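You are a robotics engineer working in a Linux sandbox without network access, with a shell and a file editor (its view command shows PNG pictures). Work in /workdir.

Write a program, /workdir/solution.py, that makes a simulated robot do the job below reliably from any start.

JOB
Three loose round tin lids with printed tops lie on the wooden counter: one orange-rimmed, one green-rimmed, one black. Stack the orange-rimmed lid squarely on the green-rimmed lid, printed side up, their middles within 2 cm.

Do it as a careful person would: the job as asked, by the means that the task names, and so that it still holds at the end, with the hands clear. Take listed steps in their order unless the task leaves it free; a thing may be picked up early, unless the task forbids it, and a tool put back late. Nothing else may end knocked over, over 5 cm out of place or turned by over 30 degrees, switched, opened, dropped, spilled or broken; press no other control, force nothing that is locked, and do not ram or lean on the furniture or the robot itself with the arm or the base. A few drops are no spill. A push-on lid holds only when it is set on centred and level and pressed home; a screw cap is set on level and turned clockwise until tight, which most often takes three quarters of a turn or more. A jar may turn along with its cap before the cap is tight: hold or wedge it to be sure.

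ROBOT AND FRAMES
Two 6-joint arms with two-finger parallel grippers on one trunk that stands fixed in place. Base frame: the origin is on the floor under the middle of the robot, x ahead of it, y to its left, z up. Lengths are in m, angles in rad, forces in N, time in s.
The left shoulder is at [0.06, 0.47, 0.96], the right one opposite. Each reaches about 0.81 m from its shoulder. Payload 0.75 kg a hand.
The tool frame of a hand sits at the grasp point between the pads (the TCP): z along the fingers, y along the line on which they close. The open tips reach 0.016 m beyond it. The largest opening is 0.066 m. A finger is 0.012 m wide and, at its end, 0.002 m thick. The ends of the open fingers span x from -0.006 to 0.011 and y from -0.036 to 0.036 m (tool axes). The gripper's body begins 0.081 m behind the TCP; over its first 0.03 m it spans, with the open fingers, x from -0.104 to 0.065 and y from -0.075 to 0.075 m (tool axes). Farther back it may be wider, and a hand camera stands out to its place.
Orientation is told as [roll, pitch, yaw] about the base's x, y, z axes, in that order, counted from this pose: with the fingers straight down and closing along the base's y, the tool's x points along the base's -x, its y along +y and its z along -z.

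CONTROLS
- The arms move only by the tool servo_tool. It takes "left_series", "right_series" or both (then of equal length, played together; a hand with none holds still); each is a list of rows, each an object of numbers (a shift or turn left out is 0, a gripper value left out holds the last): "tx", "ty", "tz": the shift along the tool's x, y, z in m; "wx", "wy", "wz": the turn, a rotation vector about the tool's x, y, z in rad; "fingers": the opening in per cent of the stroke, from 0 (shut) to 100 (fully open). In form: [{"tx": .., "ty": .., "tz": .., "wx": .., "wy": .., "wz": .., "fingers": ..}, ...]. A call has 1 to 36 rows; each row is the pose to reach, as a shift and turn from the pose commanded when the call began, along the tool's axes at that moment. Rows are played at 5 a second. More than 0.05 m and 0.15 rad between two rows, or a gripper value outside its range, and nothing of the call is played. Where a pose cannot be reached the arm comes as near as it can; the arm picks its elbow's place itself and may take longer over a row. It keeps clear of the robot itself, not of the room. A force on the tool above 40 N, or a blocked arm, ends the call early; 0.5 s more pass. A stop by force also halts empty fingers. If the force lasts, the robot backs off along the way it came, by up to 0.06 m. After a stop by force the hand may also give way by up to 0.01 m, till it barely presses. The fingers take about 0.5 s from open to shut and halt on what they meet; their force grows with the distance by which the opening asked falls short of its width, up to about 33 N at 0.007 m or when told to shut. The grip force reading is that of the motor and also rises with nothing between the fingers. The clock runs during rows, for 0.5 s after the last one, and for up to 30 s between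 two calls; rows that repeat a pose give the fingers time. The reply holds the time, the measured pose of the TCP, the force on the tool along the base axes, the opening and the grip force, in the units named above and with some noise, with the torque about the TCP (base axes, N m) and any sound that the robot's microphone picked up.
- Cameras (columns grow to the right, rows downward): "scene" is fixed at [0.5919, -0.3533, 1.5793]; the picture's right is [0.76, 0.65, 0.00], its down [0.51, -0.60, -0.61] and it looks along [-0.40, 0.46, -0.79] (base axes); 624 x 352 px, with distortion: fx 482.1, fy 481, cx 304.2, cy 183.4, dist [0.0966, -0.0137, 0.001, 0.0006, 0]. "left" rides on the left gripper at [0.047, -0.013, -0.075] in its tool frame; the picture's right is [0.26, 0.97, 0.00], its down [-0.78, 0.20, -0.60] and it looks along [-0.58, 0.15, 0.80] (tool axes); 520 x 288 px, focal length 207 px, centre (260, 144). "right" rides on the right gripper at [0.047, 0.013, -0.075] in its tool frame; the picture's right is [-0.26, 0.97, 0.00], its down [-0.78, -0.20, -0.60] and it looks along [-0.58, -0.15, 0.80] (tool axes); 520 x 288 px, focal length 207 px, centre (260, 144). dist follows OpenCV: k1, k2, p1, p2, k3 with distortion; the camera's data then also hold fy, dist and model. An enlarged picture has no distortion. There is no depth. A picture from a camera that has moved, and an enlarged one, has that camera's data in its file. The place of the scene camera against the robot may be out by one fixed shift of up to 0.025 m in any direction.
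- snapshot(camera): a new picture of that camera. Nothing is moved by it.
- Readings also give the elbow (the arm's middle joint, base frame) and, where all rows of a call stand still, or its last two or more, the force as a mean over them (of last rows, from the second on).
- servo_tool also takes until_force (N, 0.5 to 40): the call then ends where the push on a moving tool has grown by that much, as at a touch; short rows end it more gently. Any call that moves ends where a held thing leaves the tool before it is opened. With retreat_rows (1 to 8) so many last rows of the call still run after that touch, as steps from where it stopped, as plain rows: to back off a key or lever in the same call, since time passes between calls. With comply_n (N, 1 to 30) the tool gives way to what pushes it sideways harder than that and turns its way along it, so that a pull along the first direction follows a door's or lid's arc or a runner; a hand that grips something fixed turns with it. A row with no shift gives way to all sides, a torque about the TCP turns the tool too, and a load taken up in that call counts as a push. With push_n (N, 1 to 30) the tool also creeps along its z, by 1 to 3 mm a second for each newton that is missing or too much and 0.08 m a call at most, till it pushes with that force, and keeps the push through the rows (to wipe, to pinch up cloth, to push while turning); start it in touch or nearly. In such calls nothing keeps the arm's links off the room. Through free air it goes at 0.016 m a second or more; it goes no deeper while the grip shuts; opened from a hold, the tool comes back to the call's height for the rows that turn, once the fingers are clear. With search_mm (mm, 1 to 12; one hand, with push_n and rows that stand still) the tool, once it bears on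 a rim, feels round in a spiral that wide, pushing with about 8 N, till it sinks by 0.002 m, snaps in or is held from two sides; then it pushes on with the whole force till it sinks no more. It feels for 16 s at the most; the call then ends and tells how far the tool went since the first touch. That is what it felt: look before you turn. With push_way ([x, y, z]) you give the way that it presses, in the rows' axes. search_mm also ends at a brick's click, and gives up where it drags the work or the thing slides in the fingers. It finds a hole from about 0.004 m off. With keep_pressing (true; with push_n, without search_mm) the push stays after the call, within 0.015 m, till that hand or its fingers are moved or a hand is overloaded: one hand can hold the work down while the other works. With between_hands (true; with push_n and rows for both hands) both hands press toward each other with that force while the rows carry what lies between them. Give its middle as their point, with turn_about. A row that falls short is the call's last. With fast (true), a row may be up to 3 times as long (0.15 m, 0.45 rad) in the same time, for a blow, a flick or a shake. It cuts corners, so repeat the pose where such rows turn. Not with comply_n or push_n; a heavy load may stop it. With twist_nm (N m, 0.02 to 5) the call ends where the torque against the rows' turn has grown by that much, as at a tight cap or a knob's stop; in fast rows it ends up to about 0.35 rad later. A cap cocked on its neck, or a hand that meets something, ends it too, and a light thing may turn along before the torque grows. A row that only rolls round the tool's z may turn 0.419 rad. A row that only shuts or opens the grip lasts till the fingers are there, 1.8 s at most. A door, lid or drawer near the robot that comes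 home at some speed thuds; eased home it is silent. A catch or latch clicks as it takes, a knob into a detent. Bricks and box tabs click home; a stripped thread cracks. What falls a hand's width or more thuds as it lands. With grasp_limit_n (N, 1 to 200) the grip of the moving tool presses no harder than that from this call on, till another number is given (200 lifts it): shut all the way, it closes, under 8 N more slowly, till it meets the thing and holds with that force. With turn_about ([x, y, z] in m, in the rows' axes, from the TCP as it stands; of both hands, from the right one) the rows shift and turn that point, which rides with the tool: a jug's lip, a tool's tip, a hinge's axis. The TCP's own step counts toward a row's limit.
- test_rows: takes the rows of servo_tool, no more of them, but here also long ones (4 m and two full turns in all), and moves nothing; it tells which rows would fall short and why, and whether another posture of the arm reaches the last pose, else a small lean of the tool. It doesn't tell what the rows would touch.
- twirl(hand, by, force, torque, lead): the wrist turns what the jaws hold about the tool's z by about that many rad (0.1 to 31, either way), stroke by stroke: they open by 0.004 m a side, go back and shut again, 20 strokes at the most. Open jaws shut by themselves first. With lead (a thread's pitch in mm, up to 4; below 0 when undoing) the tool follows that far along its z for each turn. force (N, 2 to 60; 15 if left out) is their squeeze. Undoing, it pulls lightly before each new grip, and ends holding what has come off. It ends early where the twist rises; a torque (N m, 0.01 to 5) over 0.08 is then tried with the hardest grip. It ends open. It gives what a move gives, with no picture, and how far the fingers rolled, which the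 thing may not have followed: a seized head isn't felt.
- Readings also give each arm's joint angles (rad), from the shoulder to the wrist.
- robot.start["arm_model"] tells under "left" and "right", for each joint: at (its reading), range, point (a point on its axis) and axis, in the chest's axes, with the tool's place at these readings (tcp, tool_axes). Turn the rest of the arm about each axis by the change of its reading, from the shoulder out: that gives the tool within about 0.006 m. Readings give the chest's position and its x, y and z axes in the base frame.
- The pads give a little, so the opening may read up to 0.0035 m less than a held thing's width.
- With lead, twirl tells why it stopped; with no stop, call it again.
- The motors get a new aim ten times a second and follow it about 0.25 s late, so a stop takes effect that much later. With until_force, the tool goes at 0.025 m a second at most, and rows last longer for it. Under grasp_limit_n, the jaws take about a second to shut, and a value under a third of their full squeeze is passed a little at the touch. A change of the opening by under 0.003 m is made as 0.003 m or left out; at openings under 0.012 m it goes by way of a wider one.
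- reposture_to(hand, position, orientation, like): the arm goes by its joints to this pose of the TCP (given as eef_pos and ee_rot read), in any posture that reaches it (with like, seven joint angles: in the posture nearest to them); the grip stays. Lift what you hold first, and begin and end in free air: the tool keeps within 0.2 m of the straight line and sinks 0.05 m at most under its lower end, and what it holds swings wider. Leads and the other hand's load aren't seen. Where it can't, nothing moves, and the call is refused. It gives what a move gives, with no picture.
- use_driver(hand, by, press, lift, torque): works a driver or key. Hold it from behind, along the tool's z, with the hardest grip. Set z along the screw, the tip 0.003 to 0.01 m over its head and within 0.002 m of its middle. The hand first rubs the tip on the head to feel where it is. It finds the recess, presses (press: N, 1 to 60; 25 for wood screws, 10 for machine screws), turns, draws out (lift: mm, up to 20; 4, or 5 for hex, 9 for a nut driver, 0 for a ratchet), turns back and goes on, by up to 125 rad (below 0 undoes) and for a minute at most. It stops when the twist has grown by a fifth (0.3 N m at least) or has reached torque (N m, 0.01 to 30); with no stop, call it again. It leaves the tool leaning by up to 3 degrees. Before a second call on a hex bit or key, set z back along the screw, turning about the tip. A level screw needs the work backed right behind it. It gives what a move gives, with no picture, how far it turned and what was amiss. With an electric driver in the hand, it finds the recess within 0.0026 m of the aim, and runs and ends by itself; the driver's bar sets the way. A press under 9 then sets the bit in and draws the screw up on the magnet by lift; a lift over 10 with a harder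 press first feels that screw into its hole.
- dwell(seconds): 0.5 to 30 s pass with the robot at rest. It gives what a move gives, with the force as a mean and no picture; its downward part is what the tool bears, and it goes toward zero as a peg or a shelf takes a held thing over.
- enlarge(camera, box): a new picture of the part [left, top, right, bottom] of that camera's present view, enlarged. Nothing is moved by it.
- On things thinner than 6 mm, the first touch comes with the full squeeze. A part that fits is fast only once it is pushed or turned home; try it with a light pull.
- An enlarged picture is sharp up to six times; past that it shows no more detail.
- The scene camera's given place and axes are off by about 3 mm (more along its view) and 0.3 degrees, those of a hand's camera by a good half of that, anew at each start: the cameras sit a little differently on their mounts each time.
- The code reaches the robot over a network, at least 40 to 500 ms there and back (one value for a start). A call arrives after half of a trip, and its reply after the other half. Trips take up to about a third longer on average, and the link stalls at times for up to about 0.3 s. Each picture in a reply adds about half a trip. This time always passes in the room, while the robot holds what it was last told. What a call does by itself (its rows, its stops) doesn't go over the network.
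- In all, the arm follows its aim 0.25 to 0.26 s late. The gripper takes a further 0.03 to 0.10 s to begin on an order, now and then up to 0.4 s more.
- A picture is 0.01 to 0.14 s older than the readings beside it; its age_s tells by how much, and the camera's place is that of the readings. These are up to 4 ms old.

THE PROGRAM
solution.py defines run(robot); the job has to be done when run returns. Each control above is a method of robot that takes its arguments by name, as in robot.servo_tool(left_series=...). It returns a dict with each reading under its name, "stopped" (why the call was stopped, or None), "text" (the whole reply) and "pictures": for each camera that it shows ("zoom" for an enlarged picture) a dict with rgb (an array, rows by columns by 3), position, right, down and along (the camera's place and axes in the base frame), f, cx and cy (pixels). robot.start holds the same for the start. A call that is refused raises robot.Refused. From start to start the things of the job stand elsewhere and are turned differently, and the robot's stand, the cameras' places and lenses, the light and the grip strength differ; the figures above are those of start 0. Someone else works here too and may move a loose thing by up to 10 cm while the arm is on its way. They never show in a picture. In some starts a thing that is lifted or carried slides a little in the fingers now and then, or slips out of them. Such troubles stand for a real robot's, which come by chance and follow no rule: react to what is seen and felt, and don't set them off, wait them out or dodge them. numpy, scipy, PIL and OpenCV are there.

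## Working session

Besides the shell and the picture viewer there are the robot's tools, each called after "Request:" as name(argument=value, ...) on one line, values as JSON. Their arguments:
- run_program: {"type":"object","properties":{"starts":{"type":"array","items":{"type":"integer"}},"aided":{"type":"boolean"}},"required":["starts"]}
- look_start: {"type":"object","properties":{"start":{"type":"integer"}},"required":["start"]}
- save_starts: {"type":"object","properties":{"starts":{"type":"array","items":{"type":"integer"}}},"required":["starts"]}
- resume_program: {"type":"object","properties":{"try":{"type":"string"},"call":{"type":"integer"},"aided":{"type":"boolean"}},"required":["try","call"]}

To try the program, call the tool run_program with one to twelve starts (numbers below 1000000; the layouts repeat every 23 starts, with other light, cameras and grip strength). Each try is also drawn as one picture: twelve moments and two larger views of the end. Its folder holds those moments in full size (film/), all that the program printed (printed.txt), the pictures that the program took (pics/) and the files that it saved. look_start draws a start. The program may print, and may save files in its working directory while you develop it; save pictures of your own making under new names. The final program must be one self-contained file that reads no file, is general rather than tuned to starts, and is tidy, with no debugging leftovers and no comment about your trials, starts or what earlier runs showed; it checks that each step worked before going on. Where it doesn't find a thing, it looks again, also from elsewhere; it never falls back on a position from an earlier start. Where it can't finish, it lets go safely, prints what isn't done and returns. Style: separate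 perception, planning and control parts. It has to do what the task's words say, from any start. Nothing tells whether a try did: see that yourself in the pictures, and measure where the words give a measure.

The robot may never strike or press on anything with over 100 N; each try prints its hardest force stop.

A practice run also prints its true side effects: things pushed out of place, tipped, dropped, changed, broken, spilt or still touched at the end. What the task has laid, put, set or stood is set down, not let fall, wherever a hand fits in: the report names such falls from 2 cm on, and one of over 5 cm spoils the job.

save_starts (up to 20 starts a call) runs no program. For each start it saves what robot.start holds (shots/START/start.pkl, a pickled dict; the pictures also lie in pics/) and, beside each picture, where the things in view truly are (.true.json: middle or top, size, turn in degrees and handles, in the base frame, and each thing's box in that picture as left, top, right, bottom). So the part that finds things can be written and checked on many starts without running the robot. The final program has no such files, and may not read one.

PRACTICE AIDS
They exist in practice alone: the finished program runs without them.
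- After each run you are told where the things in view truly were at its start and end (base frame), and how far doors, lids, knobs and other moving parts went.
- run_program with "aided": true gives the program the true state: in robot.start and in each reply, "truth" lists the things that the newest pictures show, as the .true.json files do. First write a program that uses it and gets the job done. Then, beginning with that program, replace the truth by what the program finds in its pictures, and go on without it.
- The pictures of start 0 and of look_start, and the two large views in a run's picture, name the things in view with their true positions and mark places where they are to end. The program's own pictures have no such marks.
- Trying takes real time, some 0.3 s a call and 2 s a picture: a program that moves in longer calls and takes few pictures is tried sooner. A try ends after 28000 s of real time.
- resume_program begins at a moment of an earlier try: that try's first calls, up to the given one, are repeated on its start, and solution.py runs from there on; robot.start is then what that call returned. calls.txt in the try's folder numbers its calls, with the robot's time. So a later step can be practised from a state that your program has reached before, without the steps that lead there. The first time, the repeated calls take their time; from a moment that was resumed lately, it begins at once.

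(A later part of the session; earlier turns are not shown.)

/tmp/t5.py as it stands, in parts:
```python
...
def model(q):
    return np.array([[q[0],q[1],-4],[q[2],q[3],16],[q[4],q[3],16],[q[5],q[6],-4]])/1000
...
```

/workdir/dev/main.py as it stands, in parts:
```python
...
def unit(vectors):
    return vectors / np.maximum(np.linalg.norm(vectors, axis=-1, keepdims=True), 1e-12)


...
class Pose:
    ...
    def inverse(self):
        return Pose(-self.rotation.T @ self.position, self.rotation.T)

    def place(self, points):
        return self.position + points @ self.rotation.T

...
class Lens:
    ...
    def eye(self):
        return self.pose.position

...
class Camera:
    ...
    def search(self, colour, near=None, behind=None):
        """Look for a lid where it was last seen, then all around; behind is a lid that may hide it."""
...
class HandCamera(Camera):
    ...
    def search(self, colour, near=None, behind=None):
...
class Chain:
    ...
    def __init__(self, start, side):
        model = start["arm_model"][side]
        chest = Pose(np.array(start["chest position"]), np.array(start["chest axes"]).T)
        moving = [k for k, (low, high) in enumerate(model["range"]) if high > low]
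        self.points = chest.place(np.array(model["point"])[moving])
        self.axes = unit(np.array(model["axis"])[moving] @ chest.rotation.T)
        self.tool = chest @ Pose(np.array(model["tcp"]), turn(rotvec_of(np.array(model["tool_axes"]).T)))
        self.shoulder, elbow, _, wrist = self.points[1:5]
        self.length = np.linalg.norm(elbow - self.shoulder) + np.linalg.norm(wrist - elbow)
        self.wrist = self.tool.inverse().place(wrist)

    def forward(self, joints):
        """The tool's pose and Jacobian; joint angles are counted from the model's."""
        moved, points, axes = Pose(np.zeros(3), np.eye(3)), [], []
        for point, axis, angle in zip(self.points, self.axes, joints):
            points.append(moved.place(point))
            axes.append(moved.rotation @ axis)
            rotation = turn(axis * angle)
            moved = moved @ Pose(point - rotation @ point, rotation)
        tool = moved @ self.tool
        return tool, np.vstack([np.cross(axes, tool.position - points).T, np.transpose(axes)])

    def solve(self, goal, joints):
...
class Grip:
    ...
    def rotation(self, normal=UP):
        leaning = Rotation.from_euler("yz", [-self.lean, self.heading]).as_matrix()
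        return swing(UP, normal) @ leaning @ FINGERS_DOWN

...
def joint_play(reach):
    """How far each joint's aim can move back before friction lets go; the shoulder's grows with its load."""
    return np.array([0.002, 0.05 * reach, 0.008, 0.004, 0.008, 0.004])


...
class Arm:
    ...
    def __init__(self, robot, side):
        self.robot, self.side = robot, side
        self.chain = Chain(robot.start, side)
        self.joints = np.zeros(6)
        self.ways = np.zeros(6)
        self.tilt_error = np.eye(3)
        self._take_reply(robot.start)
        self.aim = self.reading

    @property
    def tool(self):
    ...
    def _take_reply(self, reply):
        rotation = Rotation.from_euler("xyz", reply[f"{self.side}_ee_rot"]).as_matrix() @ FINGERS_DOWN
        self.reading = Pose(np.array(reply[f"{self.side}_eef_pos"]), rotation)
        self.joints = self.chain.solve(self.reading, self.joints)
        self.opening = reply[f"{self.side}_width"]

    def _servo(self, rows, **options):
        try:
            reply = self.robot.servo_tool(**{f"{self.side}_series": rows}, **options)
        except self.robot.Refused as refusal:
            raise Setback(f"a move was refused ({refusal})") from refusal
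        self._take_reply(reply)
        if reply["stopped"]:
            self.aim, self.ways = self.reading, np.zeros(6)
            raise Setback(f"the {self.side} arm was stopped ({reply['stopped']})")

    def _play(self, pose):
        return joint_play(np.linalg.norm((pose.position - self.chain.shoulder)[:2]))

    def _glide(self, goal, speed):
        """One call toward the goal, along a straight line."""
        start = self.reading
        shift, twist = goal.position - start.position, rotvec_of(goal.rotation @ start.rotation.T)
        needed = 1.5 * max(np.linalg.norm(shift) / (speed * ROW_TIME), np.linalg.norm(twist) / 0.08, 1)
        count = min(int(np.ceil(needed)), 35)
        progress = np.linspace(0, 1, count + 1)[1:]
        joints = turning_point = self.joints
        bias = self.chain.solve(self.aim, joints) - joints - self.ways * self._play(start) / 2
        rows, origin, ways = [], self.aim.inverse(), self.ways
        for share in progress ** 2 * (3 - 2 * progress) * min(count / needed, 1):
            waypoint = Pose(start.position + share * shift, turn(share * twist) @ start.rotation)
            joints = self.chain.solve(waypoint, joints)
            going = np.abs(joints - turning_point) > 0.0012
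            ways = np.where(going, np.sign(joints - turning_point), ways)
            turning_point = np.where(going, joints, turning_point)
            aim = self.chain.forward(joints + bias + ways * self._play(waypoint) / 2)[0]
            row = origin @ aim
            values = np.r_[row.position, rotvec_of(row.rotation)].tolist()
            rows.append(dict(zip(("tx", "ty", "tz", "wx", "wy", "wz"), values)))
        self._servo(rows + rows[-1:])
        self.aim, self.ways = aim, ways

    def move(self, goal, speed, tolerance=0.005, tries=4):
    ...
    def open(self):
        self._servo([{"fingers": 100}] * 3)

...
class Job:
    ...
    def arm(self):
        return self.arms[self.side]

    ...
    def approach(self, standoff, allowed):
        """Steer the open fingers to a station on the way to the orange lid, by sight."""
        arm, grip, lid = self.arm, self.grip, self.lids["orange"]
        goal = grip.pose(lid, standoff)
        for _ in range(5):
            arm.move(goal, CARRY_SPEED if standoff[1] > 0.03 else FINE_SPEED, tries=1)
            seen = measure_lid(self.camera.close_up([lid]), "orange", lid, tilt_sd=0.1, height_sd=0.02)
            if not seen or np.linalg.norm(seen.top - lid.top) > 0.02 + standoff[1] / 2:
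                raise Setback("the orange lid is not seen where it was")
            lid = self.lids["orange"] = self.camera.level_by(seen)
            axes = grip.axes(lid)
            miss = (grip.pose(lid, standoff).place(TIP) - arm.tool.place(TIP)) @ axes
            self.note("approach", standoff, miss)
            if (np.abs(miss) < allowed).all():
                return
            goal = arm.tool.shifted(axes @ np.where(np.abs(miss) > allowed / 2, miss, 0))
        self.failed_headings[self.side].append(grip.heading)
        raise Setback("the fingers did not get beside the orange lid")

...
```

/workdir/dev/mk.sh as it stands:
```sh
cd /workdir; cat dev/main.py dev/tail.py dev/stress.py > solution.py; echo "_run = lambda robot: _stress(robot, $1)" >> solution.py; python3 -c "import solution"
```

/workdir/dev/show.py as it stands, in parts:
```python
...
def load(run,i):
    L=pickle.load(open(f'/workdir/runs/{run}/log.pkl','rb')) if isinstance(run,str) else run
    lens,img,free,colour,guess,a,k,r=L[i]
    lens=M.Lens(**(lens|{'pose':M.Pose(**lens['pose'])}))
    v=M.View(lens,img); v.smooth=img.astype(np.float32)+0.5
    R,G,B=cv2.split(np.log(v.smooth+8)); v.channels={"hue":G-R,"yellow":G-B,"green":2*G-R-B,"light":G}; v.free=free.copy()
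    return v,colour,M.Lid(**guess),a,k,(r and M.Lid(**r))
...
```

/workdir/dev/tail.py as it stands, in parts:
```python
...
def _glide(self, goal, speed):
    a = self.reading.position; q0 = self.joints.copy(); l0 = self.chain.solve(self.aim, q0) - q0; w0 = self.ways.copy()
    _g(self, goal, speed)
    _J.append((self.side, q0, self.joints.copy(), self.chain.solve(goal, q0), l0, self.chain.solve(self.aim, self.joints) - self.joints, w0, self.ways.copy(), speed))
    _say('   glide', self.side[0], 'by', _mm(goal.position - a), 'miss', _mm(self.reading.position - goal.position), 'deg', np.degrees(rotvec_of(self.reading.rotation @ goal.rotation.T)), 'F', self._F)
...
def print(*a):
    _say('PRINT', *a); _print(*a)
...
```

```bash
cd /workdir && cat > dev/jj.py <<'EOF'
import pickle, sys, numpy as np
np.set_printoptions(precision=0, suppress=True, linewidth=220)
run = sys.argv[1]
J = pickle.load(open(f'runs/{run}/joints.pkl','rb'))
lines = [l.strip() for l in open(f'runs/{run}/trace.txt') if 'glide' in l]
print(len(J), len(lines))
a, b = int(sys.argv[2]), int(sys.argv[3])
for i in range(a, b):
    side, q0, q1, qg, l0, l1, w0, w1, sp = J[i]
    print(i, lines[i][:75].ljust(75), 'want', (qg-q0)[[0,1,2,4]]*1000, 'got', (q1-q0)[[0,1,2,4]]*1000, 'lag', l1[[0,1,2,4]]*1000, 'w', w1[[0,1,2,4]])
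EOF
grep glide runs/010_start120/trace.txt | grep -n "45.6 -38" ; n=$(grep glide runs/010_start120/trace.txt | grep -n "45.6 -38" | cut -d: -f1); python3 dev/jj.py 010_start120 $((n-4)) $((n+45))
```

```text
271:   glide l by [ 45.6 -38.  -66.5] miss [-2.  -2.2 27.2] deg [-2.  -1.5  0.1] F [-20.4, 17.5, -4.3]
380 380
267 glide l by [146.   30.4  -8.6] miss [-0.7 -1.4  2.2] deg [-0.4  0.4 -0.1] F want [-217.  199. -562. -356.] got [-218.  209. -576. -360.] lag [-7. 15. -2. -9.] w [-1.  1. -1. -1.]
268 glide l by [-1.3  4.1 -2.6] miss [  3.6   0.4 -38.1] deg [ 2.3  2.2 -0.3] F want [   3. -252.  459.  -49.] got [  -2. -316.  465.  -53.] lag [ 0. 48.  0. -5.] w [ 1. -1.  1. -1.]
269 glide l by [-3.6 -0.4 38.1] miss [-3.1  3.2 11.5] deg [-0.6 -0.4  0.4] F [- want [ 5. 64. -6.  3.] got [ 5. 80.  7. 19.] lag [ -0.  64. -20. -13.] w [ 1.  1. -1.  1.]
270 glide l by [ 45.6 -38.  -66.5] miss [-2.  -2.2 27.2] deg [-2.  -1.5  0.1] F want [  -1.  -13. -277. -277.] got [   2.   27. -279. -280.] lag [ -3.  25. -18. -17.] w [ 1.  1. -1. -1.]
271 glide l by [  0.    0.  -28.5] miss [  1.2  -0.9 -13. ] deg [ 0.5  0.6 -0.1 want [  0. -82.  66. -15.] got [  -0. -100.   61.  -25.] lag [-3.  9. -5. -8.] w [ 1. -1.  1. -1.]
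272 glide l by [ 0.  0. 14.] miss [ -2.3   2.6 -13.4] deg [1.2 1.2 0. ] F [-3.9 want [  0.  38. -28.  10.] got [ -0.  16. -16.  30.] lag [ -3.  66. -25. -20.] w [ 1.  1. -1.  1.]
273 glide l by [ 0.   0.  13.1] miss [ 0.8 -0.4 -2.9] deg [0.1 0.2 0.1] F [-1.1 want [ -0.  37. -28.   9.] got [ -0.  34. -33.   4.] lag [ -3.  68. -20. -15.] w [ 1.  1. -1.  1.]
274 glide l by [ 13.7  -8.6 -22.4] miss [ 1.3 -0.2 21.9] deg [-1.1 -1.9 -0.3] F want [ -3.   1. -93. -95.] got [  -4.   29.  -91. -101.] lag [ -4.  40. -22. -17.] w [-1.  1. -1. -1.]
275 glide l by [  0.    0.  -21.9] miss [ 2.6  0.1 -6.6] deg [0.2 0.4 0.2] F [1 want [  0. -61.  46. -14.] got [ -3. -62.  28. -26.] lag [-1.  6.  4. -6.] w [-1. -1.  1. -1.]
276 glide l by [-4.   0.3  6.9] miss [-0.2  0.9 -6.5] deg [0.3 0.5 0. ] F [22.8 want [ 4.  4. 18. 22.] got [ 3. -6. 21. 25.] lag [ 2. 52.  1. -0.] w [1. 1. 1. 1.]
277 glide l by [0.  0.  6.4] miss [-1.8  1.9 -7.8] deg [0.7 0.6 0. ] F [0.7, -0 want [ -0.  17. -12.   5.] got [ 0.  1.  2. 18.] lag [  2.  68. -21. -13.] w [ 1.  1. -1.  1.]
278 glide l by [ 2.6 -2.1  7.8] miss [ 0.5 -1.5 10.3] deg [-0.6 -0.8  0.2] F [- want [ -0.  35. -46. -11.] got [  2.  51. -52. -18.] lag [ -0.  52. -15. -14.] w [ 1.  1. -1. -1.]
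279 glide l by [-6.2  5.  20. ] miss [-0.5 -1.9 -3.5] deg [ 0.3  0.2 -0. ] F [2 want [ 0. 24. 28. 52.] got [ 4. 23. 19. 48.] lag [-4. 50.  4. -1.] w [1. 1. 1. 1.]
280 glide l by [-46.7  37.7  75. ] miss [ 0.1 -0.1  2.8] deg [-0.1 -0.6 -0.1] F want [  2.  36. 260. 295.] got [  3.  38. 263. 291.] lag [-5. 47.  0.  3.] w [1. 1. 1. 1.]
281 glide l by [-144.3  -30.7  -25.9] miss [  0.7  -1.1 -16. ] deg [ 1.3  1.1 - want [206. -43. 178. 423.] got [205. -71. 177. 424.] lag [-4. 45.  1.  2.] w [ 1. -1.  1.  1.]
282 glide l by [-0.7  1.1 16. ] miss [-2.1  1.7 13.6] deg [-1.1 -0.8  0.3] F [9 want [ 1. 28.  1. -1.] got [ 3. 52.  4.  3.] lag [-6. 49. -2. -2.] w [1. 1. 1. 1.]
283 glide l by [-122.3  361.8  107.8] miss [-5.6  2.5  3.3] deg [ 1.1 -0.5 -0.2 want [-589.  352.  353. 1251.] got [-573.  367.  355. 1269.] lag [-23.  26. -13.  -8.] w [-1.  1. -1. -1.]
284 glide r by [ 119.8  308.4 -121.2] miss [-3.1  5.8 -1.4] deg [-0.3 -0.2  0.2 want [ 544.  574. -130. -964.] got [ 561.  583. -139. -962.] lag [  3.  19. -10.   3.] w [ 1.  1. -1. -1.]
285 glide r by [140.2  36.2  -6.6] miss [-1.7  2.1 -1.9] deg [-0.2  0.4  0.3] F want [-131.  502. -783.  280.] got [-127.  509. -793.  289.] lag [-2. 14. -1.  1.] w [-1.  1. -1.  1.]
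286 glide r by [12.1  5.1 10. ] miss [-0.3 -0.6 -5. ] deg [-0.2  0.3 -0. ] F [1 want [  -7. -197.  470. -648.] got [  -7. -194.  478. -653.] lag [ -1. -21.  -1.  -2.] w [-1. -1.  1. -1.]
287 glide r by [ 41.6  36.9 -50. ] miss [ 1.6 -1.2  4. ] deg [-0.2  0.  -0.4] F want [   0.  262. -289.   21.] got [  -1.  262. -305.   39.] lag [  0.  12.   7. -12.] w [-1.  1. -1.  1.]
288 glide r by [  3.7   9.2 -27.3] miss [0.  1.  0.2] deg [ 0.5 -0.1  0.3] F [- want [ 16.  61. -17. -49.] got [ 15.  61. -14. -59.] lag [  3.  13.   4. -11.] w [ 1.  1. -1. -1.]
289 glide r by [ 6.1 -0.5  0. ] miss [-1.8 -0.6 -1.9] deg [0.  0.1 0.3] F [-15. want [ -8.  21. -40.  18.] got [ -8.  14. -19.   5.] lag [  2.  20. -16.  11.] w [-1.  1. -1.  1.]
290 glide r by [  6.8   4.  -11. ] miss [ 0.1  0.1 -0.5] deg [-0.5  0.2 -0.1] F want [ -7.  58. -82.  39.] got [ -5.  64. -96.  55.] lag [ 0. 14. -2. -5.] w [-1.  1. -1.  1.]
291 glide r by [ 4.   3.4 -8.4] miss [0.9 1.7 2.3] deg [ 0.7 -0.4 -0.1] F [-5.0 want [ -1.  31. -27. -14.] got [ -1.  32. -28. -28.] lag [-0. 14. -1. -0.] w [-1.  1. -1. -1.]
292 glide r by [-1.3 -1.1 -2.4] miss [ 0.4 -0.1 -1.6] deg [-0.3  0.2  0. ] F [2 want [  0.  -7.  23. -15.] got [-0. -1. 11. -4.] lag [  0. -29.  18. -12.] w [-1. -1.  1. -1.]
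293 glide r by [0.  0.  1.8] miss [-0.7 -0.6 -2. ] deg [-0.2  0.1  0.1] F [-2.0 want [ 0. -2. -3.  5.] got [-0. -3.  4.  3.] lag [  0. -28.   3.  -2.] w [-1. -1. -1.  1.]
294 glide r by [ 0.  0. 30.] miss [-0.3 -0.9 -9.3] deg [-0.5  0.4 -0. ] F [-2.2 want [  0. -21. -61.  81.] got [ -0. -13. -50.  74.] lag [  1. -33.  -5.   0.] w [-1. -1. -1.  1.]
295 glide r by [0.3 0.9 9.3] miss [ 0.3 -0.5  4.3] deg [ 0.2 -0.3 -0.1] F [26.6 want [  0.  -8. -11.   7.] got [  0. -15.  -7.   4.] lag [  1. -26.  -9.   3.] w [-1. -1. -1.  1.]
296 glide r by [-161.3  -49.2   -6.4] miss [-0.2  0.4  4.9] deg [ 0.3 -0.4 -0.  want [ 123. -546.  995. -448.] got [ 125. -554.  995. -447.] lag [  1. -14.  -1.  -5.] w [ 1. -1.  1. -1.]
297 glide r by [ -2.2  -3.5 -16.3] miss [-0.2  0.7  5.3] deg [ 0.3 -0.4  0.1] F want [ -6.  15.  56. -97.] got [ -4.   6.  55. -95.] lag [-2. 24.  1. -7.] w [-1.  1.  1. -1.]
298 glide r by [  0.2  -0.6 -14.5] miss [1.7 0.8 1.4] deg [0.7 0.1 0.1] F [-1.4 want [ -1.  26.  10. -26.] got [ -6.  28.   7. -36.] lag [ 2. 22.  4.  3.] w [-1.  1.  1. -1.]
299 glide r by [-5.3 -6.  20. ] miss [ 0.7 -2.4 -6. ] deg [-0.8  0.4 -0.5] F [1 want [  0. -58.  15.  41.] got [ -0. -50.  18.  47.] lag [  3. -15.   2.   4.] w [-1. -1.  1.  1.]
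300 glide r by [-0.7  2.4  6. ] miss [-0.8 -0.  -1.9] deg [-0.2  0.1 -0.2] F [1 want [ 1. -8. -3. -5.] got [ 3. -6. -0. -6.] lag [ -0. -17.  -9.  -3.] w [-1. -1. -1. -1.]
301 glide r by [-40.1 -44.7  75. ] miss [-1.5  1.4  3.9] deg [ 0.2 -0.   0.6] F want [   0. -291.  132.  157.] got [  -0. -296.  127.  165.] lag [-0. -9.  5. -3.] w [-1. -1.  1.  1.]
302 glide r by [ 1.5 -0.4 -4.9] miss [-3.   0.6  0.6] deg [ 0.6 -0.1  0.9] F [- want [   1.  147. -368.  635.] got [   2.  137. -354.  622.] lag [  2.  26. -18.  10.] w [ 1.  1. -1.  1.]
303 setup   glide r by [ 2.5  1.2 -2. ] miss [0.  0.8 0. ] deg [-0.1  0.2 -0.3] want [  5.  16. -19.  15.] got [  7.  20. -26.  22.] lag [ -1.  22. -11.   3.] w [ 1.  1. -1.  1.]
304 setup   glide r by [ 1.8  0.2 10.1] miss [-0.8  0.4 -1.8] deg [0.1 0.4 0.2] want [ -3.  -2. -30.  29.] got [ -4.  -0. -28.  29.] lag [ -2.  -6. -13.   4.] w [-1. -1. -1.  1.]
305 setup   glide r by [ 0.9 -0.3  2.4] miss [ 0.2 -0.2  1.8] deg [-0.2 -0.1  0 want [ 1. -1. -5.  4.] got [  1.  -2. -11.  11.] lag [-2. -5. -7. -3.] w [-1. -1. -1.  1.]
306 setup   glide r by [ 36.6  41.  -56.8] miss [-0.6 -0.2 -1.2] deg [ 0.4  0.  want [  -1.  221. -137.  -85.] got [  -1.  217. -125.  -98.] lag [ -2.  25. -18.   1.] w [-1.  1. -1. -1.]
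307 setup   glide r by [ 11.    9.5 -24. ] miss [ 0.4  0.9 -0.3] deg [-0.2  0.1 want [ -3.  72. -37. -31.] got [ -3.  78. -45. -24.] lag [ -2.  20. -10.  -5.] w [-1.  1. -1. -1.]
308 setup   glide r by [  3.9   3.4 -10.6] miss [1.8 1.3 2. ] deg [ 0.3 -0.3 -0 want [ -2.  26.  -6. -23.] got [ -2.  28. -14. -24.] lag [-1. 18. -1. -5.] w [-1.  1. -1. -1.]
309 setup   glide r by [  1.6   2.4 -10.9] miss [-0.2 -0.9 -1.7] deg [-0.1  0.  want [  0.  25.  -7. -10.] got [  0.  24.  -1. -15.] lag [-1. 19. -8. -0.] w [-1.  1. -1. -1.]
310 setup   glide r by [ 0.   0.  20.1] miss [-0.4 -2.6 -8.5] deg [-1.   0.8 -0 want [ -0. -19. -37.  56.] got [ -2.  -8. -34.  64.] lag [  2. -22. -10.   5.] w [-1. -1. -1.  1.]
311 setup   glide r by [0.4 2.6 8.5] miss [-0.5  1.1  0.9] deg [-0.1 -0.3  0.1] want [  2. -11.  -2.  -8.] got [  6. -12.  -5.  -8.] lag [  1. -22.  -8.  -3.] w [ 1. -1. -1. -1.]
312 setup   glide r by [58.3 12.4 -0.8] miss [-4.5  1.   4.8] deg [ 0.5 -0.3  0 want [ -56.  203. -354.  153.] got [ -51.  182. -328.  139.] lag [ -6.  30. -33.  19.] w [-1.  1. -1.  1.]
313 setup   glide r by [ 4.5 -1.  -4.8] miss [ 2.7 -1.4 -0.1] deg [ 0.   0.3 -0 want [ -5.  21. -26.  14.] got [-11.  29. -40.  24.] lag [ -0.  23. -19.   8.] w [-1.  1. -1.  1.]
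314 setup   glide r by [ -2.7   1.4 -22.9] miss [2.  1.1 1.5] deg [-0.1 -0.1 -0 want [  6.   5.  68. -77.] got [  6.  14.  47. -65.] lag [  1.  14.  10. -11.] w [ 1.  1.  1. -1.]
315 setup   glide r by [-2.  -1.1 -1.5] miss [-2.  -0.2 -5.7] deg [-0.3  0.1  0 want [ -0.  -9.  21. -12.] got [  3.  -8.  38. -25.] lag [ -1. -19.  -7.   2.] w [ 1. -1.  1. -1.]
```

```bash
cd /workdir && python3 dev/jj.py 010_start120 0 380 | grep " l by" | cut -c1-210 | head -20; sed -n 766,797p runs/010_start120/trace.txt | cut -c1-200
```

```text
1 glide l by [  73.6 -701.9  -14. ] miss [-15.5 148.   -8.4] deg [ 4.7  6.1 1 want [-1509. -1794.  -442.  2722.] got [-7965.  4349.    53.   903.] lag [ -5.  20. -20. -22.] w [ 1.  1. -1. -1.]
2 glide l by [  15.5 -148.     8.4] miss [-1.1 -3.3 -1.9] deg [-0.7  0.4  0.1 want [ 173.  141. -495. -486.] got [ 175.  135. -494. -496.] lag [ -7.  28. -21. -12.] w [ 1.  1. -1. -1.]
4 setup   glide l by [  0.3   4.5 -12.1] miss [ 1.4 -1.8 -8.4] deg [ 0.7  1.1 want [  5. -41.  48.  16.] got [  2. -47.  29.  12.] lag [-4.  5.  6. -1.] w [ 1. -1.  1.  1.]
5 setup   glide l by [59.8 71.9  9.4] miss [  0.2  -0.5 -21.4] deg [ 1.8  1.1 want [-158.  -17.   90.   50.] got [-155.  -59.  100.   55.] lag [-8. 47. -5. -5.] w [-1. -1.  1.  1.]
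6 setup   glide l by [-0.2  0.5 21.4] miss [-1.5  1.1 11.6] deg [-1.  -0.7  0 want [ -2.  42. -11.  -5.] got [-3. 61. -7. -3.] lag [ -7.  56. -16. -15.] w [-1.  1. -1. -1.]
7 setup   glide l by [ -1.6   1.8 -12.3] miss [ 2.4 -0.6 -8.6] deg [ 0.7  0.2 want [   1. -128.  205.  -55.] got [  -0. -143.  203.  -62.] lag [-6. 44. -6. -8.] w [-1. -1.  1. -1.]
8 setup   glide l by [ 37.2 -37.5 -46.4] miss [-1.9  0.8 12.3] deg [-0.8  0.2 want [   1.  -36. -180. -227.] got [   0.  -12. -185. -215.] lag [ -6.  18. -10. -21.] w [-1. -1. -1. -1.]
9 setup   glide l by [  0.    0.  -12.8] miss [ 2.  -2.4  9.7] deg [-1.1 -1.  want [  0. -36.  26. -10.] got [ -0. -20.  19. -28.] lag [-5.  2.  5. -3.] w [-1. -1.  1. -1.]
10 setup   glide l by [ 10.   -8.6 -34. ] miss [-0.2  3.2 -8.8] deg [ 0.9  0.4 want [  2. -38. -55. -62.] got [ -1. -56. -45. -54.] lag [ -1.  19. -13. -12.] w [ 1. -1. -1. -1.]
11 setup   glide l by [-1.4 -1.4  8.6] miss [ 0.6  0.7 -3.7] deg [0.4 0.3 0.1] want [  4.  23. -14.   8.] got [  3.  19. -17.   9.] lag [  0.  55. -10.  -5.] w [ 1.  1. -1.  1.]
12 setup   glide l by [ 5.3 -5.8 -7.7] miss [-0.7 -1.4  5.2] deg [-0.2  0.2  0 want [ -2. -19.  -6. -51.] got [  1.  -3. -19. -47.] lag [ -4.   8.   3. -16.] w [-1. -1. -1. -1.]
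13 setup   glide l by [ 1.   1.1 -5.1] miss [ 0.6 -1.6  2.6] deg [-0.8 -0.6 -0 want [ -3. -13.   8.  -5.] got [ -2. -15.  15. -17.] lag [-5. 10.  4. -4.] w [-1. -1.  1. -1.]
14 setup   glide l by [  3.2  -2.1 -11.8] miss [ 0.2  1.1 -1.2] deg [ 0.3 -0.1 want [  0.  -9. -25. -19.] got [ -1. -12. -21. -17.] lag [-3. 13. -7. -6.] w [-1. -1. -1. -1.]
15 setup   glide l by [ 0.   0.  31.4] miss [ -1.8   2.5 -10.2] deg [1.1 1.1 0 want [  0.  83. -53.  30.] got [ -1.  67. -48.  46.] lag [ -3.  58.  -7. -11.] w [-1.  1. -1.  1.]
16 setup   glide l by [ 1.8 -2.5 10.2] miss [ 0.7 -0.7  3.4] deg [-0.6 -0.3  0 want [  1.  16.  -6. -16.] got [ -0.  19.  -4. -23.] lag [ -2.  56.  -9. -12.] w [-1.  1. -1. -1.]
17 setup   glide l by [ -68.7 -112.7   -3.4] miss [-0.3 -0.2 25. ] deg [-2.  - want [ 189.  168. -382. -191.] got [ 189.  203. -381. -191.] lag [ -1.  21. -11. -12.] w [ 1.  1. -1. -1.]
18 setup   glide l by [  0.3   0.2 -25. ] miss [ -0.5  -1.6 -21.6] deg [ 1.3   want [ -0. -35.  -2.   1.] got [  0. -62. -14. -10.] lag [-2. 13.  1. -1.] w [ 1. -1. -1. -1.]
19 setup   glide l by [ 0.5  1.6 21.6] miss [ 0.1  2.4 -4.5] deg [ 0.5 -0.1  0 want [-1. 26. 12. 11.] got [-0. 11. 31. 22.] lag [ -2.  63. -10.  -4.] w [1. 1. 1. 1.]
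20 setup   glide l by [-0.1 -2.4  4.5] miss [-0.6 -0.8  4.7] deg [-0.2 -0.2 -0 want [ -0.  15. -19. -11.] got [  1.  26. -26. -13.] lag [ -3.  52. -11. -10.] w [ 1.  1. -1. -1.]
21 setup   glide l by [  0.6   0.8 -18.7] miss [-0.1 -1.4  4.1] deg [-0.5 -0.1 want [ -1. -53.  46.  -2.] got [ -1. -46.  41.  -8.] lag [-6. 10.  2. -4.] w [-1. -1.  1. -1.]
=== SCENARIO move_o stale [542.   66.  907.9] now [614.7  16.1 907.3] TRUE [([0.616, 0.016, 0.904], -15.0, 0), ([0.457, -0.03, 0.904], 2.0, 0)]
   glide l by [-149.6  -28.1    3. ] miss [ 0.9 -0.6  0.5] deg [ 0.2 -0.1 -0.3] F [14.2, -15.8, 1.8]
   measure 176 orange top [612.7  13.9 910.3] d [-2.1 -2.2  3. ] tilt [-0.   0.7] sup 1.00
   measure 177 green top [456.5 -29.2 907. ] d [ 0.2  1.  -0.2] tilt [ 0.1 -0.6] sup 0.98
  NOTE survey [156.2  44.5  -6. ]
  PLAN L 0 45 stretch 0.950 over 0.000 cost 1.07 clutter 0
  PLAN R 0 51 stretch 0.952 over 0.000 cost 1.18 clutter 0
   glide l by [142.7  34.    2.1] miss [-4.4  0.8 17.1] deg [-1.1 -1.  -0. ] F [-22.1, 18.1, -9.6]
   glide l by [  4.4  -0.8 -17.1] miss [  3.2   0.7 -20.5] deg [1.1 1.5 0.2] F [-22.6, 18.8, -8.4]
   glide l by [-3.2 -0.7 20.5] miss [-0.1 -2.  -2.9] deg [0.4 0.4 0.1] F [2.8, -2.7, -7.3]
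   measure 178 orange top [615.   17.  908.2] d [ 2.4  1.6 -1.9] tilt [ 0.1 -0.8] sup 0.91
  PLAN L 0 45 stretch 0.953 over 0.000 cost 1.07 clutter 20
   glide l by [-74.1  55.3   0.3] miss [ -1.2  -0.2 -10.3] deg [ 0.9  0.3 -0.4] F [14.3, -11.7, 0.9]
   glide l by [ 43.7 -34.6 -44.7] miss [-2.5  2.7 12.7] deg [-0.7 -0.6  0. ] F [-12.8, 10.3, 0.0]
   measure 179 orange top [613.4  14.5 909.1] d [ 71.4 -51.5   1.2] tilt [-0.7  0.1] sup 0.97
PRINT Setback: the orange lid is not seen where it was.
   glide l by [-6.2  5.1 20. ] miss [ 1.5 -1.2  3.1] deg [-0.7 -0.4 -0.2] F [7.5, -6.7, -4.4]
   glide l by [-46.3  38.2  75. ] miss [1.1 0.3 4. ] deg [ 0.1 -0.6  0.1] F [13.5, -10.4, 2.0]
   glide l by [-60.2 -96.1 -60.2] miss [-1.6  2.3 10. ] deg [-0.7 -0.5  0.6] F [-10.8, 15.0, -6.8]
   measure 180 orange top [614.4  13.7 909.3] d [ 72.4 -52.3   1.4] tilt [-0.   0.6] sup 0.89
   measure 181 green top [456.2 -29.  907.2] d [-0.3  0.2  0.2] tilt [ 0.1 -0.6] sup 0.98
  NOTE survey [158.2  44.   -7.2]
  PLAN L 0 45 stretch 0.952 over 0.000 cost 1.07 clutter 0
  PLAN R 0 51 stretch 0.954 over 0.000 cost 1.18 clutter 0
   glide l by [146.   30.4  -8.6] miss [-0.7 -1.4  2.2] deg [-0.4  0.4 -0.1] F [-23.3, 18.5, -9.0]
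   measure 182 orange top [615.3  16.8 908.3] d [ 1.   1.9 -0.7] tilt [-0.1 -0.6] sup 0.89
  PLAN L 0 45 stretch 0.953 over 0.000 cost 1.07 clutter 19
   glide l by [-1.3  4.1 -2.6] miss [  3.6   0.4 -38.1] deg [ 2.3  2.2 -0.3] F [20.2, -15.4, 0.8]
   glide l by [-3.6 -0.4 38.1] miss [-3.1  3.2 11.5] deg [-0.6 -0.4  0.4] F [-0.7, 1.9, -9.5]
   glide l by [ 45.6 -38.  -66.5] miss [-2.  -2.2 27.2] deg [-2.  -1.5  0.1] F [-20.4, 17.5, -4.3]
   measure 183 orange top [615.7  14.7 907.6] d [ 0.6 -0.9 -1.1] tilt [-0.1 -0.1] sup 0.99
  NOTE approach [25. 45.] [  0.5   2.7 -28.5]
```

```bash
cd /workdir && cat > dev/jj2.py <<'EOF'
import pickle, sys, glob, numpy as np, re
np.set_printoptions(precision=1, suppress=True, linewidth=220)
for r in sorted(glob.glob('runs/00[6-9]_*')+glob.glob('runs/010_*')):
    try: J = pickle.load(open(f'{r}/joints.pkl','rb'))
    except Exception as e: continue
    lines = [l for l in open(f'{r}/trace.txt') if 'glide' in l]
    miss = np.array([[float(x) for x in re.search(r'miss \[(.*?)\]', l).group(1).split()] for l in lines])
    for side in ('left','right'):
        idx = [i for i,j in enumerate(J) if j[0]==side and np.abs(j[3]-j[1]).max()<1.2]
        if len(idx) < 8: continue
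        s = 1 if side=='left' else -1
        slow = [i for i in idx if J[i][8] < 0.03 and abs(J[i][2][1]-J[i][1][1])>0.003]
        up = [s*J[i][5][1] for i in slow if s*(J[i][2][1]-J[i][1][1])>0]; dn = [s*J[i][5][1] for i in slow if s*(J[i][2][1]-J[i][1][1])<0]
        print(r[5:], side[0], len(idx), 'lag up %5.0f dn %5.0f' % (1000*np.median(up) if up else np.nan, 1000*np.median(dn) if dn else np.nan), 'z miss rms %.1f min %.1f max %.1f' % (np.sqrt((miss[idx,2]**2).mean()), miss[idx,2].min(), miss[idx,2].max()), 'xy rms %.1f' % np.sqrt((miss[idx,:2]**2).sum(1).mean()))
EOF
python3 dev/jj2.py
```

```text
006_start1 l 16 lag up     9 dn   -43 z miss rms 8.0 min -19.1 max 16.6 xy rms 2.0
006_start13 l 18 lag up     4 dn   -43 z miss rms 6.6 min -15.6 max 15.9 xy rms 2.1
006_start2 r 20 lag up    23 dn    -9 z miss rms 4.0 min -12.9 max 7.0 xy rms 1.5
006_start3 r 17 lag up    31 dn    -8 z miss rms 6.0 min -18.4 max 11.1 xy rms 1.5
006_start5 l 16 lag up    -8 dn   -48 z miss rms 6.4 min -14.7 max 11.4 xy rms 2.6
006_start6 l 18 lag up     7 dn   -44 z miss rms 7.4 min -14.8 max 18.8 xy rms 1.8
006_start8 l 17 lag up   -15 dn   -63 z miss rms 8.3 min -14.7 max 18.3 xy rms 1.9
006_start9 l 14 lag up     9 dn   -25 z miss rms 1.7 min -5.0 max 2.1 xy rms 1.5
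007_start3 r 95 lag up    31 dn    -7 z miss rms 2.9 min -8.1 max 6.2 xy rms 1.4
007_start8 l 110 lag up   -18 dn   -41 z miss rms 3.3 min -9.8 max 17.4 xy rms 1.7
008_start100 l 17 lag up     7 dn   -33 z miss rms 3.6 min -9.5 max 6.0 xy rms 1.2
008_start101 l 15 lag up    10 dn   -22 z miss rms 2.0 min -4.6 max 3.4 xy rms 1.6
008_start102 r 18 lag up    24 dn    -8 z miss rms 3.6 min -9.4 max 6.8 xy rms 1.6
008_start103 r 17 lag up    20 dn    -9 z miss rms 2.9 min -6.8 max 5.5 xy rms 1.4
008_start104 r 18 lag up    25 dn    -9 z miss rms 4.1 min -10.8 max 8.3 xy rms 1.7
008_start105 l 16 lag up     5 dn   -39 z miss rms 3.9 min -8.5 max 7.7 xy rms 1.6
008_start106 r 27 lag up    31 dn    -7 z miss rms 3.8 min -8.3 max 6.7 xy rms 1.3
008_start107 r 20 lag up    32 dn    -8 z miss rms 3.8 min -9.8 max 5.9 xy rms 1.9
008_start108 r 17 lag up    27 dn    -9 z miss rms 4.3 min -12.2 max 6.7 xy rms 1.9
008_start109 r 18 lag up    31 dn   -11 z miss rms 4.1 min -9.4 max 7.4 xy rms 2.0
008_start110 r 17 lag up    26 dn    -3 z miss rms 3.5 min -8.3 max 5.5 xy rms 1.6
008_start111 r 18 lag up    29 dn    -8 z miss rms 3.5 min -7.8 max 7.3 xy rms 1.7
009_start112 l 19 lag up     7 dn   -39 z miss rms 2.6 min -6.8 max 3.9 xy rms 2.0Traceback (most recent call last):
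  File "/workdir/dev/jj2.py", line 14, in <module>
    print(r[5:], side[0], len(idx), 'lag up %5.0f dn %5.0f' % (1000*np.median(up) if up else np.nan, 1000*np.median(dn) if dn else np.nan), 'z miss rms %.1f min %.1f max %.1f' % (np.sqrt((miss[idx,2]**2).mean()), miss[idx,2].min(), miss[idx,2].max()), 'xy rms %.1f' % np.sqrt((miss[idx,:2]**2).sum(1).mean()))
                                                                                                                                                                                            ~~~~^^^^^^^
IndexError: index 82 is out of bounds for axis 0 with size 82
```

```bash
cd /workdir && sed -i "s/    miss = np.array/    if len(lines) != len(J): print(r, len(lines), len(J)); continue\n    miss = np.array/" dev/jj2.py && python3 dev/jj2.py | tail -22
```

```text
008_start102 r 18 lag up    24 dn    -8 z miss rms 3.6 min -9.4 max 6.8 xy rms 1.6
008_start103 r 17 lag up    20 dn    -9 z miss rms 2.9 min -6.8 max 5.5 xy rms 1.4
008_start104 r 18 lag up    25 dn    -9 z miss rms 4.1 min -10.8 max 8.3 xy rms 1.7
008_start105 l 16 lag up     5 dn   -39 z miss rms 3.9 min -8.5 max 7.7 xy rms 1.6
008_start106 r 27 lag up    31 dn    -7 z miss rms 3.8 min -8.3 max 6.7 xy rms 1.3
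008_start107 r 20 lag up    32 dn    -8 z miss rms 3.8 min -9.8 max 5.9 xy rms 1.9
008_start108 r 17 lag up    27 dn    -9 z miss rms 4.3 min -12.2 max 6.7 xy rms 1.9
008_start109 r 18 lag up    31 dn   -11 z miss rms 4.1 min -9.4 max 7.4 xy rms 2.0
008_start110 r 17 lag up    26 dn    -3 z miss rms 3.5 min -8.3 max 5.5 xy rms 1.6
008_start111 r 18 lag up    29 dn    -8 z miss rms 3.5 min -7.8 max 7.3 xy rms 1.7
runs/009_start112 82 124
runs/009_start113 70 149
runs/009_start114 139 290
runs/009_start115 138 267
010_start112 l 59 lag up     4 dn   -40 z miss rms 2.8 min -9.1 max 5.9 xy rms 2.1
010_start112 r 265 lag up    29 dn   -13 z miss rms 3.7 min -17.9 max 7.2 xy rms 1.7
010_start116 l 23 lag up     9 dn   -41 z miss rms 3.9 min -10.8 max 8.7 xy rms 1.9
010_start116 r 332 lag up    30 dn    -9 z miss rms 3.6 min -13.9 max 8.2 xy rms 1.7
010_start120 l 79 lag up    51 dn    10 z miss rms 11.5 min -38.1 max 30.3 xy rms 3.1
010_start120 r 295 lag up    30 dn   -10 z miss rms 3.9 min -23.5 max 8.8 xy rms 1.9
010_start121 l 254 lag up    16 dn   -29 z miss rms 4.0 min -11.5 max 9.3 xy rms 1.8
010_start121 r 95 lag up    42 dn    -6 z miss rms 4.0 min -10.7 max 8.2 xy rms 1.7
```

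```bash
cd /workdir && n=$(grep glide runs/010_start120/trace.txt | grep -n "\[-1.8  0.  -6.9\]" | cut -d: -f1); python3 dev/jj.py 010_start120 $((n-9)) $((n+1)); python3 - <<'EOF'
import pickle
s = pickle.load(open('/workdir/shots/0/start.pkl','rb'))
print(s['arm_model']['left']); print(s['left_joint angles'])
EOF
```

```text
380 380
171 glide r by [ 9.8 37.2 14. ] miss [-0.2  0.1 -1.8] deg [-0.2 -0.2 -0.2] F [- want [  68.  348. -662.  584.] got [  70.  346. -652.  577.] lag [  1.  15. -22.  12.] w [ 1.  1. -1.  1.]
172 glide r by [ 37.6  15.  -64.7] miss [ 0.6  1.7 -0.7] deg [0.3 0.5 0.1] F [- want [-38. 158. -64. -98.] got [-41. 172. -88. -86.] lag [ 2.  3.  2. -8.] w [-1.  1. -1. -1.]
173 glide r by [  7.8   1.6 -26.2] miss [-1.4  0.3  1.1] deg [-0.3 -0.2  0.1] F want [ -9.  22.  48. -77.] got [ -5.  20.  47. -72.] lag [ -2.   4.  10. -13.] w [-1.  1.  1. -1.]
174 glide r by [  4.1   1.2 -12.8] miss [ 0.3  0.2 -2.9] deg [-0.2  0.2 -0.1] F want [ -5.  19.   8. -28.] got [ -5.  27.   2. -26.] lag [ -2.  -3.  16. -15.] w [-1.  1.  1. -1.]
175 glide r by [ 2.4  0.9 -7.6] miss [1.2 0.3 2. ] deg [ 0.1 -0.1  0.2] F [4.9, want [ -2.   6.  15. -29.] got [ -4.   8.   6. -25.] lag [ -1.  -5.  25. -19.] w [-1.  1.  1. -1.]
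176 glide r by [-0.5 -0.  -2.1] miss [ 0.6 -0.6 -4. ] deg [-0.   0.  -0.3] F [6 want [ 1. -2. 11. -9.] got [ -0.  -1.  22. -20.] lag [  0. -36.  13.  -7.] w [-1. -1.  1. -1.]
177 glide r by [-1.7 -0.8  3.9] miss [-0.1 -0.7 -2.8] deg [-0.2  0.5  0. ] F [2 want [  1. -11.   6.   4.] got [-1. -4.  3. 10.] lag [  4. -43.  17.  -5.] w [ 1. -1.  1.  1.]
178 glide r by [0.3 1.7 3. ] miss [0.2 0.1 7.3] deg [ 0.4 -0.3 -0. ] F [5.2, 4. want [  2.   8. -25.  17.] got [  1.  -0. -32.  24.] lag [  4.  -4.  16. -12.] w [ 1.  1. -1.  1.]
179 glide r by [-1.8  0.  -6.9] miss [-0.6 -0.  -6.8] deg [-0.2  0.2  0. ] F [2 want [  2.  -7.  35. -28.] got [  3.  -1.  47. -39.] lag [  4. -39.  12.  -9.] w [ 1. -1.  1. -1.]
180 glide r by [-6.9 -4.1 20. ] miss [-0.6 -0.4 -1.7] deg [-0.4  0.3  0. ] F [7 want [  4. -46.  18.  28.] got [  5. -42.  15.  35.] lag [  3. -41.  11.  -4.] w [ 1. -1.  1.  1.]
{'at': [1.07547, 0.44052, 0.0, 0.95225, 0.00035, 1.76156, 1.07408], 'range': [[-3.05433, 3.05433], [-1.81514, 1.22173], [0.0, 0.0], [0.03491, 3.10669], [-3.05433, 3.05433], [-1.8326, 2.19911], [-3.05433, 3.05433]], 'point': [[0.06, 0.47, -0.048], [0.06, 0.47, 0.0], [0.06, 0.47, 0.0], [0.1464, 0.3101, 0.246], [0.2399, 0.1369, 0.2814], [0.2867, 0.0503, 0.2991], [0.2861, 0.0514, 0.1944]], 'axis': [[0.0, 0.0, -1.0], [0.8798, 0.4753, 0.0], [0.0, 0.0, 0.0], [0.8798, 0.4753, 0.0], [-0.4677, 0.8659, -0.1772], [0.8799, 0.4752, -0.0003], [0.0062, -0.011, 0.9999]], 'slides': [False, False, False, False, False, False, False], 'tcp': [0.2855, 0.0525, 0.0994], 'tool_axes': [[-1.0, 0.0008, 0.0055], [0.0008, 0.9999, 0.011], [-0.0054, 0.011, -0.9999]]}
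[1.075, 0.44, 0.0, 0.953, 0.0, 1.761, 1.073]
```

```bash
cd /workdir && cat > dev/jj3.py <<'EOF'
import pickle, sys, glob, numpy as np, re
np.set_printoptions(precision=1, suppress=True, linewidth=220)
seqs=[]
for r in sorted(glob.glob('runs/00[89]_*')+glob.glob('runs/010_*')):
    J = pickle.load(open(f'{r}/joints.pkl','rb'))
    for side in ('left','right'):
        if '120' in r and side=='left': continue
        S=[j for j in J if j[0]==side and np.abs(j[3]-j[1]).max()<1.2 and np.abs(j[3]-j[2]).max()<0.06]
        if len(S)>8: seqs.append(S)
for k in range(6):
    out=[]
    for gain in (0,0.15,0.3,0.5):
        E=[];Es=[];N=[]
        for S in seqs:
            d=0
            for side,q0,q1,qg,l0,l1,w0,w1,sp in S:
                e=(qg[k]-q1[k])*w1[k]
                if w0[k]*w1[k]<0:
                    e-=d
                    E.append(e)
                    if sp<0.03: Es.append(e)
                    d+=gain*e
                elif sp<0.03: N.append(e)
        out.append('g%.2f mean %.1f rms %.1f slow %.1f/%.1f |'%(gain,1000*np.mean(E),1000*np.sqrt(np.mean(np.square(E))),1000*np.mean(Es),1000*np.sqrt(np.mean(np.square(Es)))))
    print(k,len(E),len(Es),*out,'same-way slow %.1f/%.1f'%(1000*np.mean(N),1000*np.sqrt(np.mean(np.square(N)))))
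EOF
python3 dev/jj3.py; grep -h "NOTE approach" runs/008_*/trace.txt runs/010_*/trace.txt | wc -l;  grep -h "NOTE approach \[25" runs/008_*/trace.txt runs/010_*/trace.txt | wc -l; python3 - <<'EOF'
import glob, collections, itertools
c = collections.defaultdict(collections.Counter)
for r in glob.glob('/workdir/runs/008_*')+glob.glob('/workdir/runs/010_*'):
    L=[l.split('NOTE approach')[1].split(']')[0] for l in open(r+'/trace.txt') if 'NOTE approach' in l]
    for k,g in itertools.groupby(L): c[k][len(list(g))]+=1
for k in c: print(k, sorted(c[k].items()))
EOF
```

```text
0 724 243 g0.00 mean 1.2 rms 3.6 slow 1.5/2.4 | g0.15 mean 0.1 rms 3.4 slow 0.4/2.0 | g0.30 mean 0.0 rms 3.5 slow 0.3/2.1 | g0.50 mean 0.0 rms 3.6 slow 0.1/2.1 | same-way slow -0.5/1.6
1 789 253 g0.00 mean 8.1 rms 9.6 slow 9.7/11.2 | g0.15 mean 1.3 rms 5.7 slow 2.6/6.5 | g0.30 mean 0.9 rms 5.6 slow 2.1/6.2 | g0.50 mean 0.6 rms 5.8 slow 1.8/6.2 | same-way slow 0.2/3.6
2 727 234 g0.00 mean 3.4 rms 7.4 slow 2.4/7.0 | g0.15 mean 0.6 rms 6.9 slow -0.7/6.9 | g0.30 mean 0.3 rms 7.1 slow -1.2/7.1 | g0.50 mean 0.2 rms 7.4 slow -1.5/7.4 | same-way slow -0.9/5.4
3 1081 456 g0.00 mean -1.3 rms 6.4 slow -1.3/6.0 | g0.15 mean -0.1 rms 6.4 slow 0.1/6.0 | g0.30 mean -0.1 rms 6.6 slow 0.2/6.2 | g0.50 mean -0.1 rms 7.0 slow 0.3/6.5 | same-way slow -1.6/6.3
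4 1095 351 g0.00 mean -1.0 rms 6.0 slow -1.3/6.4 | g0.15 mean -0.1 rms 6.1 slow -0.1/6.5 | g0.30 mean -0.0 rms 6.3 slow 0.1/6.7 | g0.50 mean 0.0 rms 6.6 slow 0.4/7.2 | same-way slow -0.8/6.1
5 1085 467 g0.00 mean -0.9 rms 7.0 slow -0.9/7.2 | g0.15 mean -0.0 rms 7.0 slow 0.0/7.2 | g0.30 mean -0.0 rms 7.2 slow -0.0/7.3 | g0.50 mean -0.0 rms 7.6 slow -0.1/7.6 | same-way slow -1.8/6.7
404
99
 [25. 45. [(1, 85), (2, 5), (4, 1)]
 [11. 20. [(1, 86), (2, 4), (5, 1)]
 [5. 9. [(1, 82), (2, 7), (3, 1)]
 [0. 0. [(1, 80), (2, 5), (3, 1), (4, 1), (5, 2)]
```

```bash
cd /workdir && cp dev/main.py dev/main_v2.py && python3 - <<'EOF'
p='dev/main.py'; s=open(p).read()
def rep(a,b):
    global s
    assert s.count(a)==1,(a,s.count(a))
    s=s.replace(a,b)
rep('''        moving = [k for k, (low, high) in enumerate(model["range"]) if high > low]
        self.points = chest.place(np.array(model["point"])[moving])
        self.axes = unit(np.array(model["axis"])[moving] @ chest.rotation.T)
''','''        self.moving = [k for k, (low, high) in enumerate(model["range"]) if high > low]
        self.zero = np.array(model["at"])
        self.points = chest.place(np.array(model["point"])[self.moving])
        self.axes = unit(np.array(model["axis"])[self.moving] @ chest.rotation.T)
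''')
rep('''    def forward(self, joints):
        """The tool's pose and Jacobian; joint angles are counted from the model's."""
''','''    def joints_of(self, readings):
        """The angles of the moving joints, counted from the model's."""
        return (readings - self.zero)[self.moving]

    def forward(self, joints):
        """The tool's pose and Jacobian."""
''')
rep('''        self.joints = np.zeros(6)
        self.ways = np.zeros(6)
        self.tilt_error = np.eye(3)
        self._take_reply(robot.start)
        self.aim = self.reading
''','''        self.tilt_error = np.eye(3)
        self._take_reply(robot.start)
        self.aim = self.joints      # the joint angles last commanded
        self.ways = np.zeros(6)     # the way in which each joint last turned
''')
rep('''        self.joints = self.chain.solve(self.reading, self.joints)
''','''        self.joints = self.chain.solve(self.reading, self.chain.joints_of(reply[f"{self.side}_joint angles"]))
''')
rep('''            self.aim, self.ways = self.reading, np.zeros(6)
''','''            self.aim, self.ways = self.joints, np.zeros(6)
''')
rep('''        bias = self.chain.solve(self.aim, joints) - joints - self.ways * self._play(start) / 2
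        rows, origin, ways = [], self.aim.inverse(), self.ways
''','''        bias = self.aim - joints - self.ways * self._play(start) / 2
        rows, origin, ways = [], self.chain.forward(self.aim)[0].inverse(), self.ways
''')
rep('''            aim = self.chain.forward(joints + bias + ways * self._play(waypoint) / 2)[0]
            row = origin @ aim
''','''            aim = joints + bias + ways * self._play(waypoint) / 2
            row = origin @ self.chain.forward(aim)[0]
''')
rep("np.array([0.002, 0.05 * reach, 0.008, 0.004, 0.008, 0.004])","np.array([0.003, 0.06 * reach, 0.009, 0.003, 0.007, 0.003])")
rep('''        for _ in range(5):
            arm.move(goal, CARRY''','''        for _ in range(7):
            arm.move(goal, CARRY''')
open(p,'w').write(s)
p='dev/tail.py'; s=open(p).read()
rep("l0 = self.chain.solve(self.aim, q0) - q0","l0 = self.aim - q0")
rep("self.chain.solve(self.aim, self.joints) - self.joints","self.aim - self.joints")
open(p,'w').write(s)
EOF
grep -n "def _glide" -A26 dev/main.py; grep -n "joint angles" runs/010_start120/trace.txt | head -2 | cut -c1-400;  python3 - <<'EOF'
import pickle
s = pickle.load(open('/workdir/shots/0/start.pkl','rb'))
print(list(s.keys()))
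EOF
cat dev/main.py dev/tail.py > solution.py; python3 -c "import ast;ast.parse(open('solution.py').read())"
```

```text
710:    def _glide(self, goal, speed):
711-        """One call toward the goal, along a straight line."""
712-        start = self.reading
713-        shift, twist = goal.position - start.position, rotvec_of(goal.rotation @ start.rotation.T)
714-        needed = 1.5 * max(np.linalg.norm(shift) / (speed * ROW_TIME), np.linalg.norm(twist) / 0.08, 1)
715-        count = min(int(np.ceil(needed)), 35)
716-        progress = np.linspace(0, 1, count + 1)[1:]
717-        joints = turning_point = self.joints
718-        bias = self.aim - joints - self.ways * self._play(start) / 2
719-        rows, origin, ways = [], self.chain.forward(self.aim)[0].inverse(), self.ways
720-        for share in progress ** 2 * (3 - 2 * progress) * min(count / needed, 1):
721-            waypoint = Pose(start.position + share * shift, turn(share * twist) @ start.rotation)
722-            joints = self.chain.solve(waypoint, joints)
723-            going = np.abs(joints - turning_point) > 0.0012
724-            ways = np.where(going, np.sign(joints - turning_point), ways)
725-            turning_point = np.where(going, joints, turning_point)
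726-            aim = joints + bias + ways * self._play(waypoint) / 2
727-            row = origin @ self.chain.forward(aim)[0]
728-            values = np.r_[row.position, rotvec_of(row.rotation)].tolist()
729-            rows.append(dict(zip(("tx", "ty", "tz", "wx", "wy", "wz"), values)))
730-        self._servo(rows + rows[-1:])
731-        self.aim, self.ways = aim, ways
732-
733-    def move(self, goal, speed, tolerance=0.005, tries=4):
734-        goal = Pose(goal.position, goal.rotation @ self.tilt_error.T)
735-        if self.chain.stretch(goal) > 1.005:
736-            raise Setback(f"the {self.side} arm does not reach that far")
683:   setup   TEXT 't: 656.3\nleft_eef_pos: [0.2745, 0.4032, 1.1472]\nleft_ee_rot: [0.03, -0.021, -0.009]\nleft_force: [-0.2, -0.3, 0.1]\nleft_moment: [-0.02, 0.0, 0.01]\nleft_width: 0.0659\nleft_grip_force: 0.0\nleft_joint angles: [0.333, -0.408, 0.0, 1.681, -0.037, 1.859, 0.314]\nleft_elbow: [-0.001, 0.4911, 1.259]\nright_eef_pos: [0.5355, 0.0504, 0.9495]\nright_ee_rot: [-0.031, -0.887, 0.846]\
['stopped', 'text', 't', 'left_eef_pos', 'left_ee_rot', 'left_force', 'left_moment', 'left_width', 'left_grip_force', 'left_joint angles', 'left_elbow', 'right_eef_pos', 'right_ee_rot', 'right_force', 'right_moment', 'right_width', 'right_grip_force', 'right_joint angles', 'right_elbow', 'chest position', 'chest axes', 'pictures', 'arm_model']
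```

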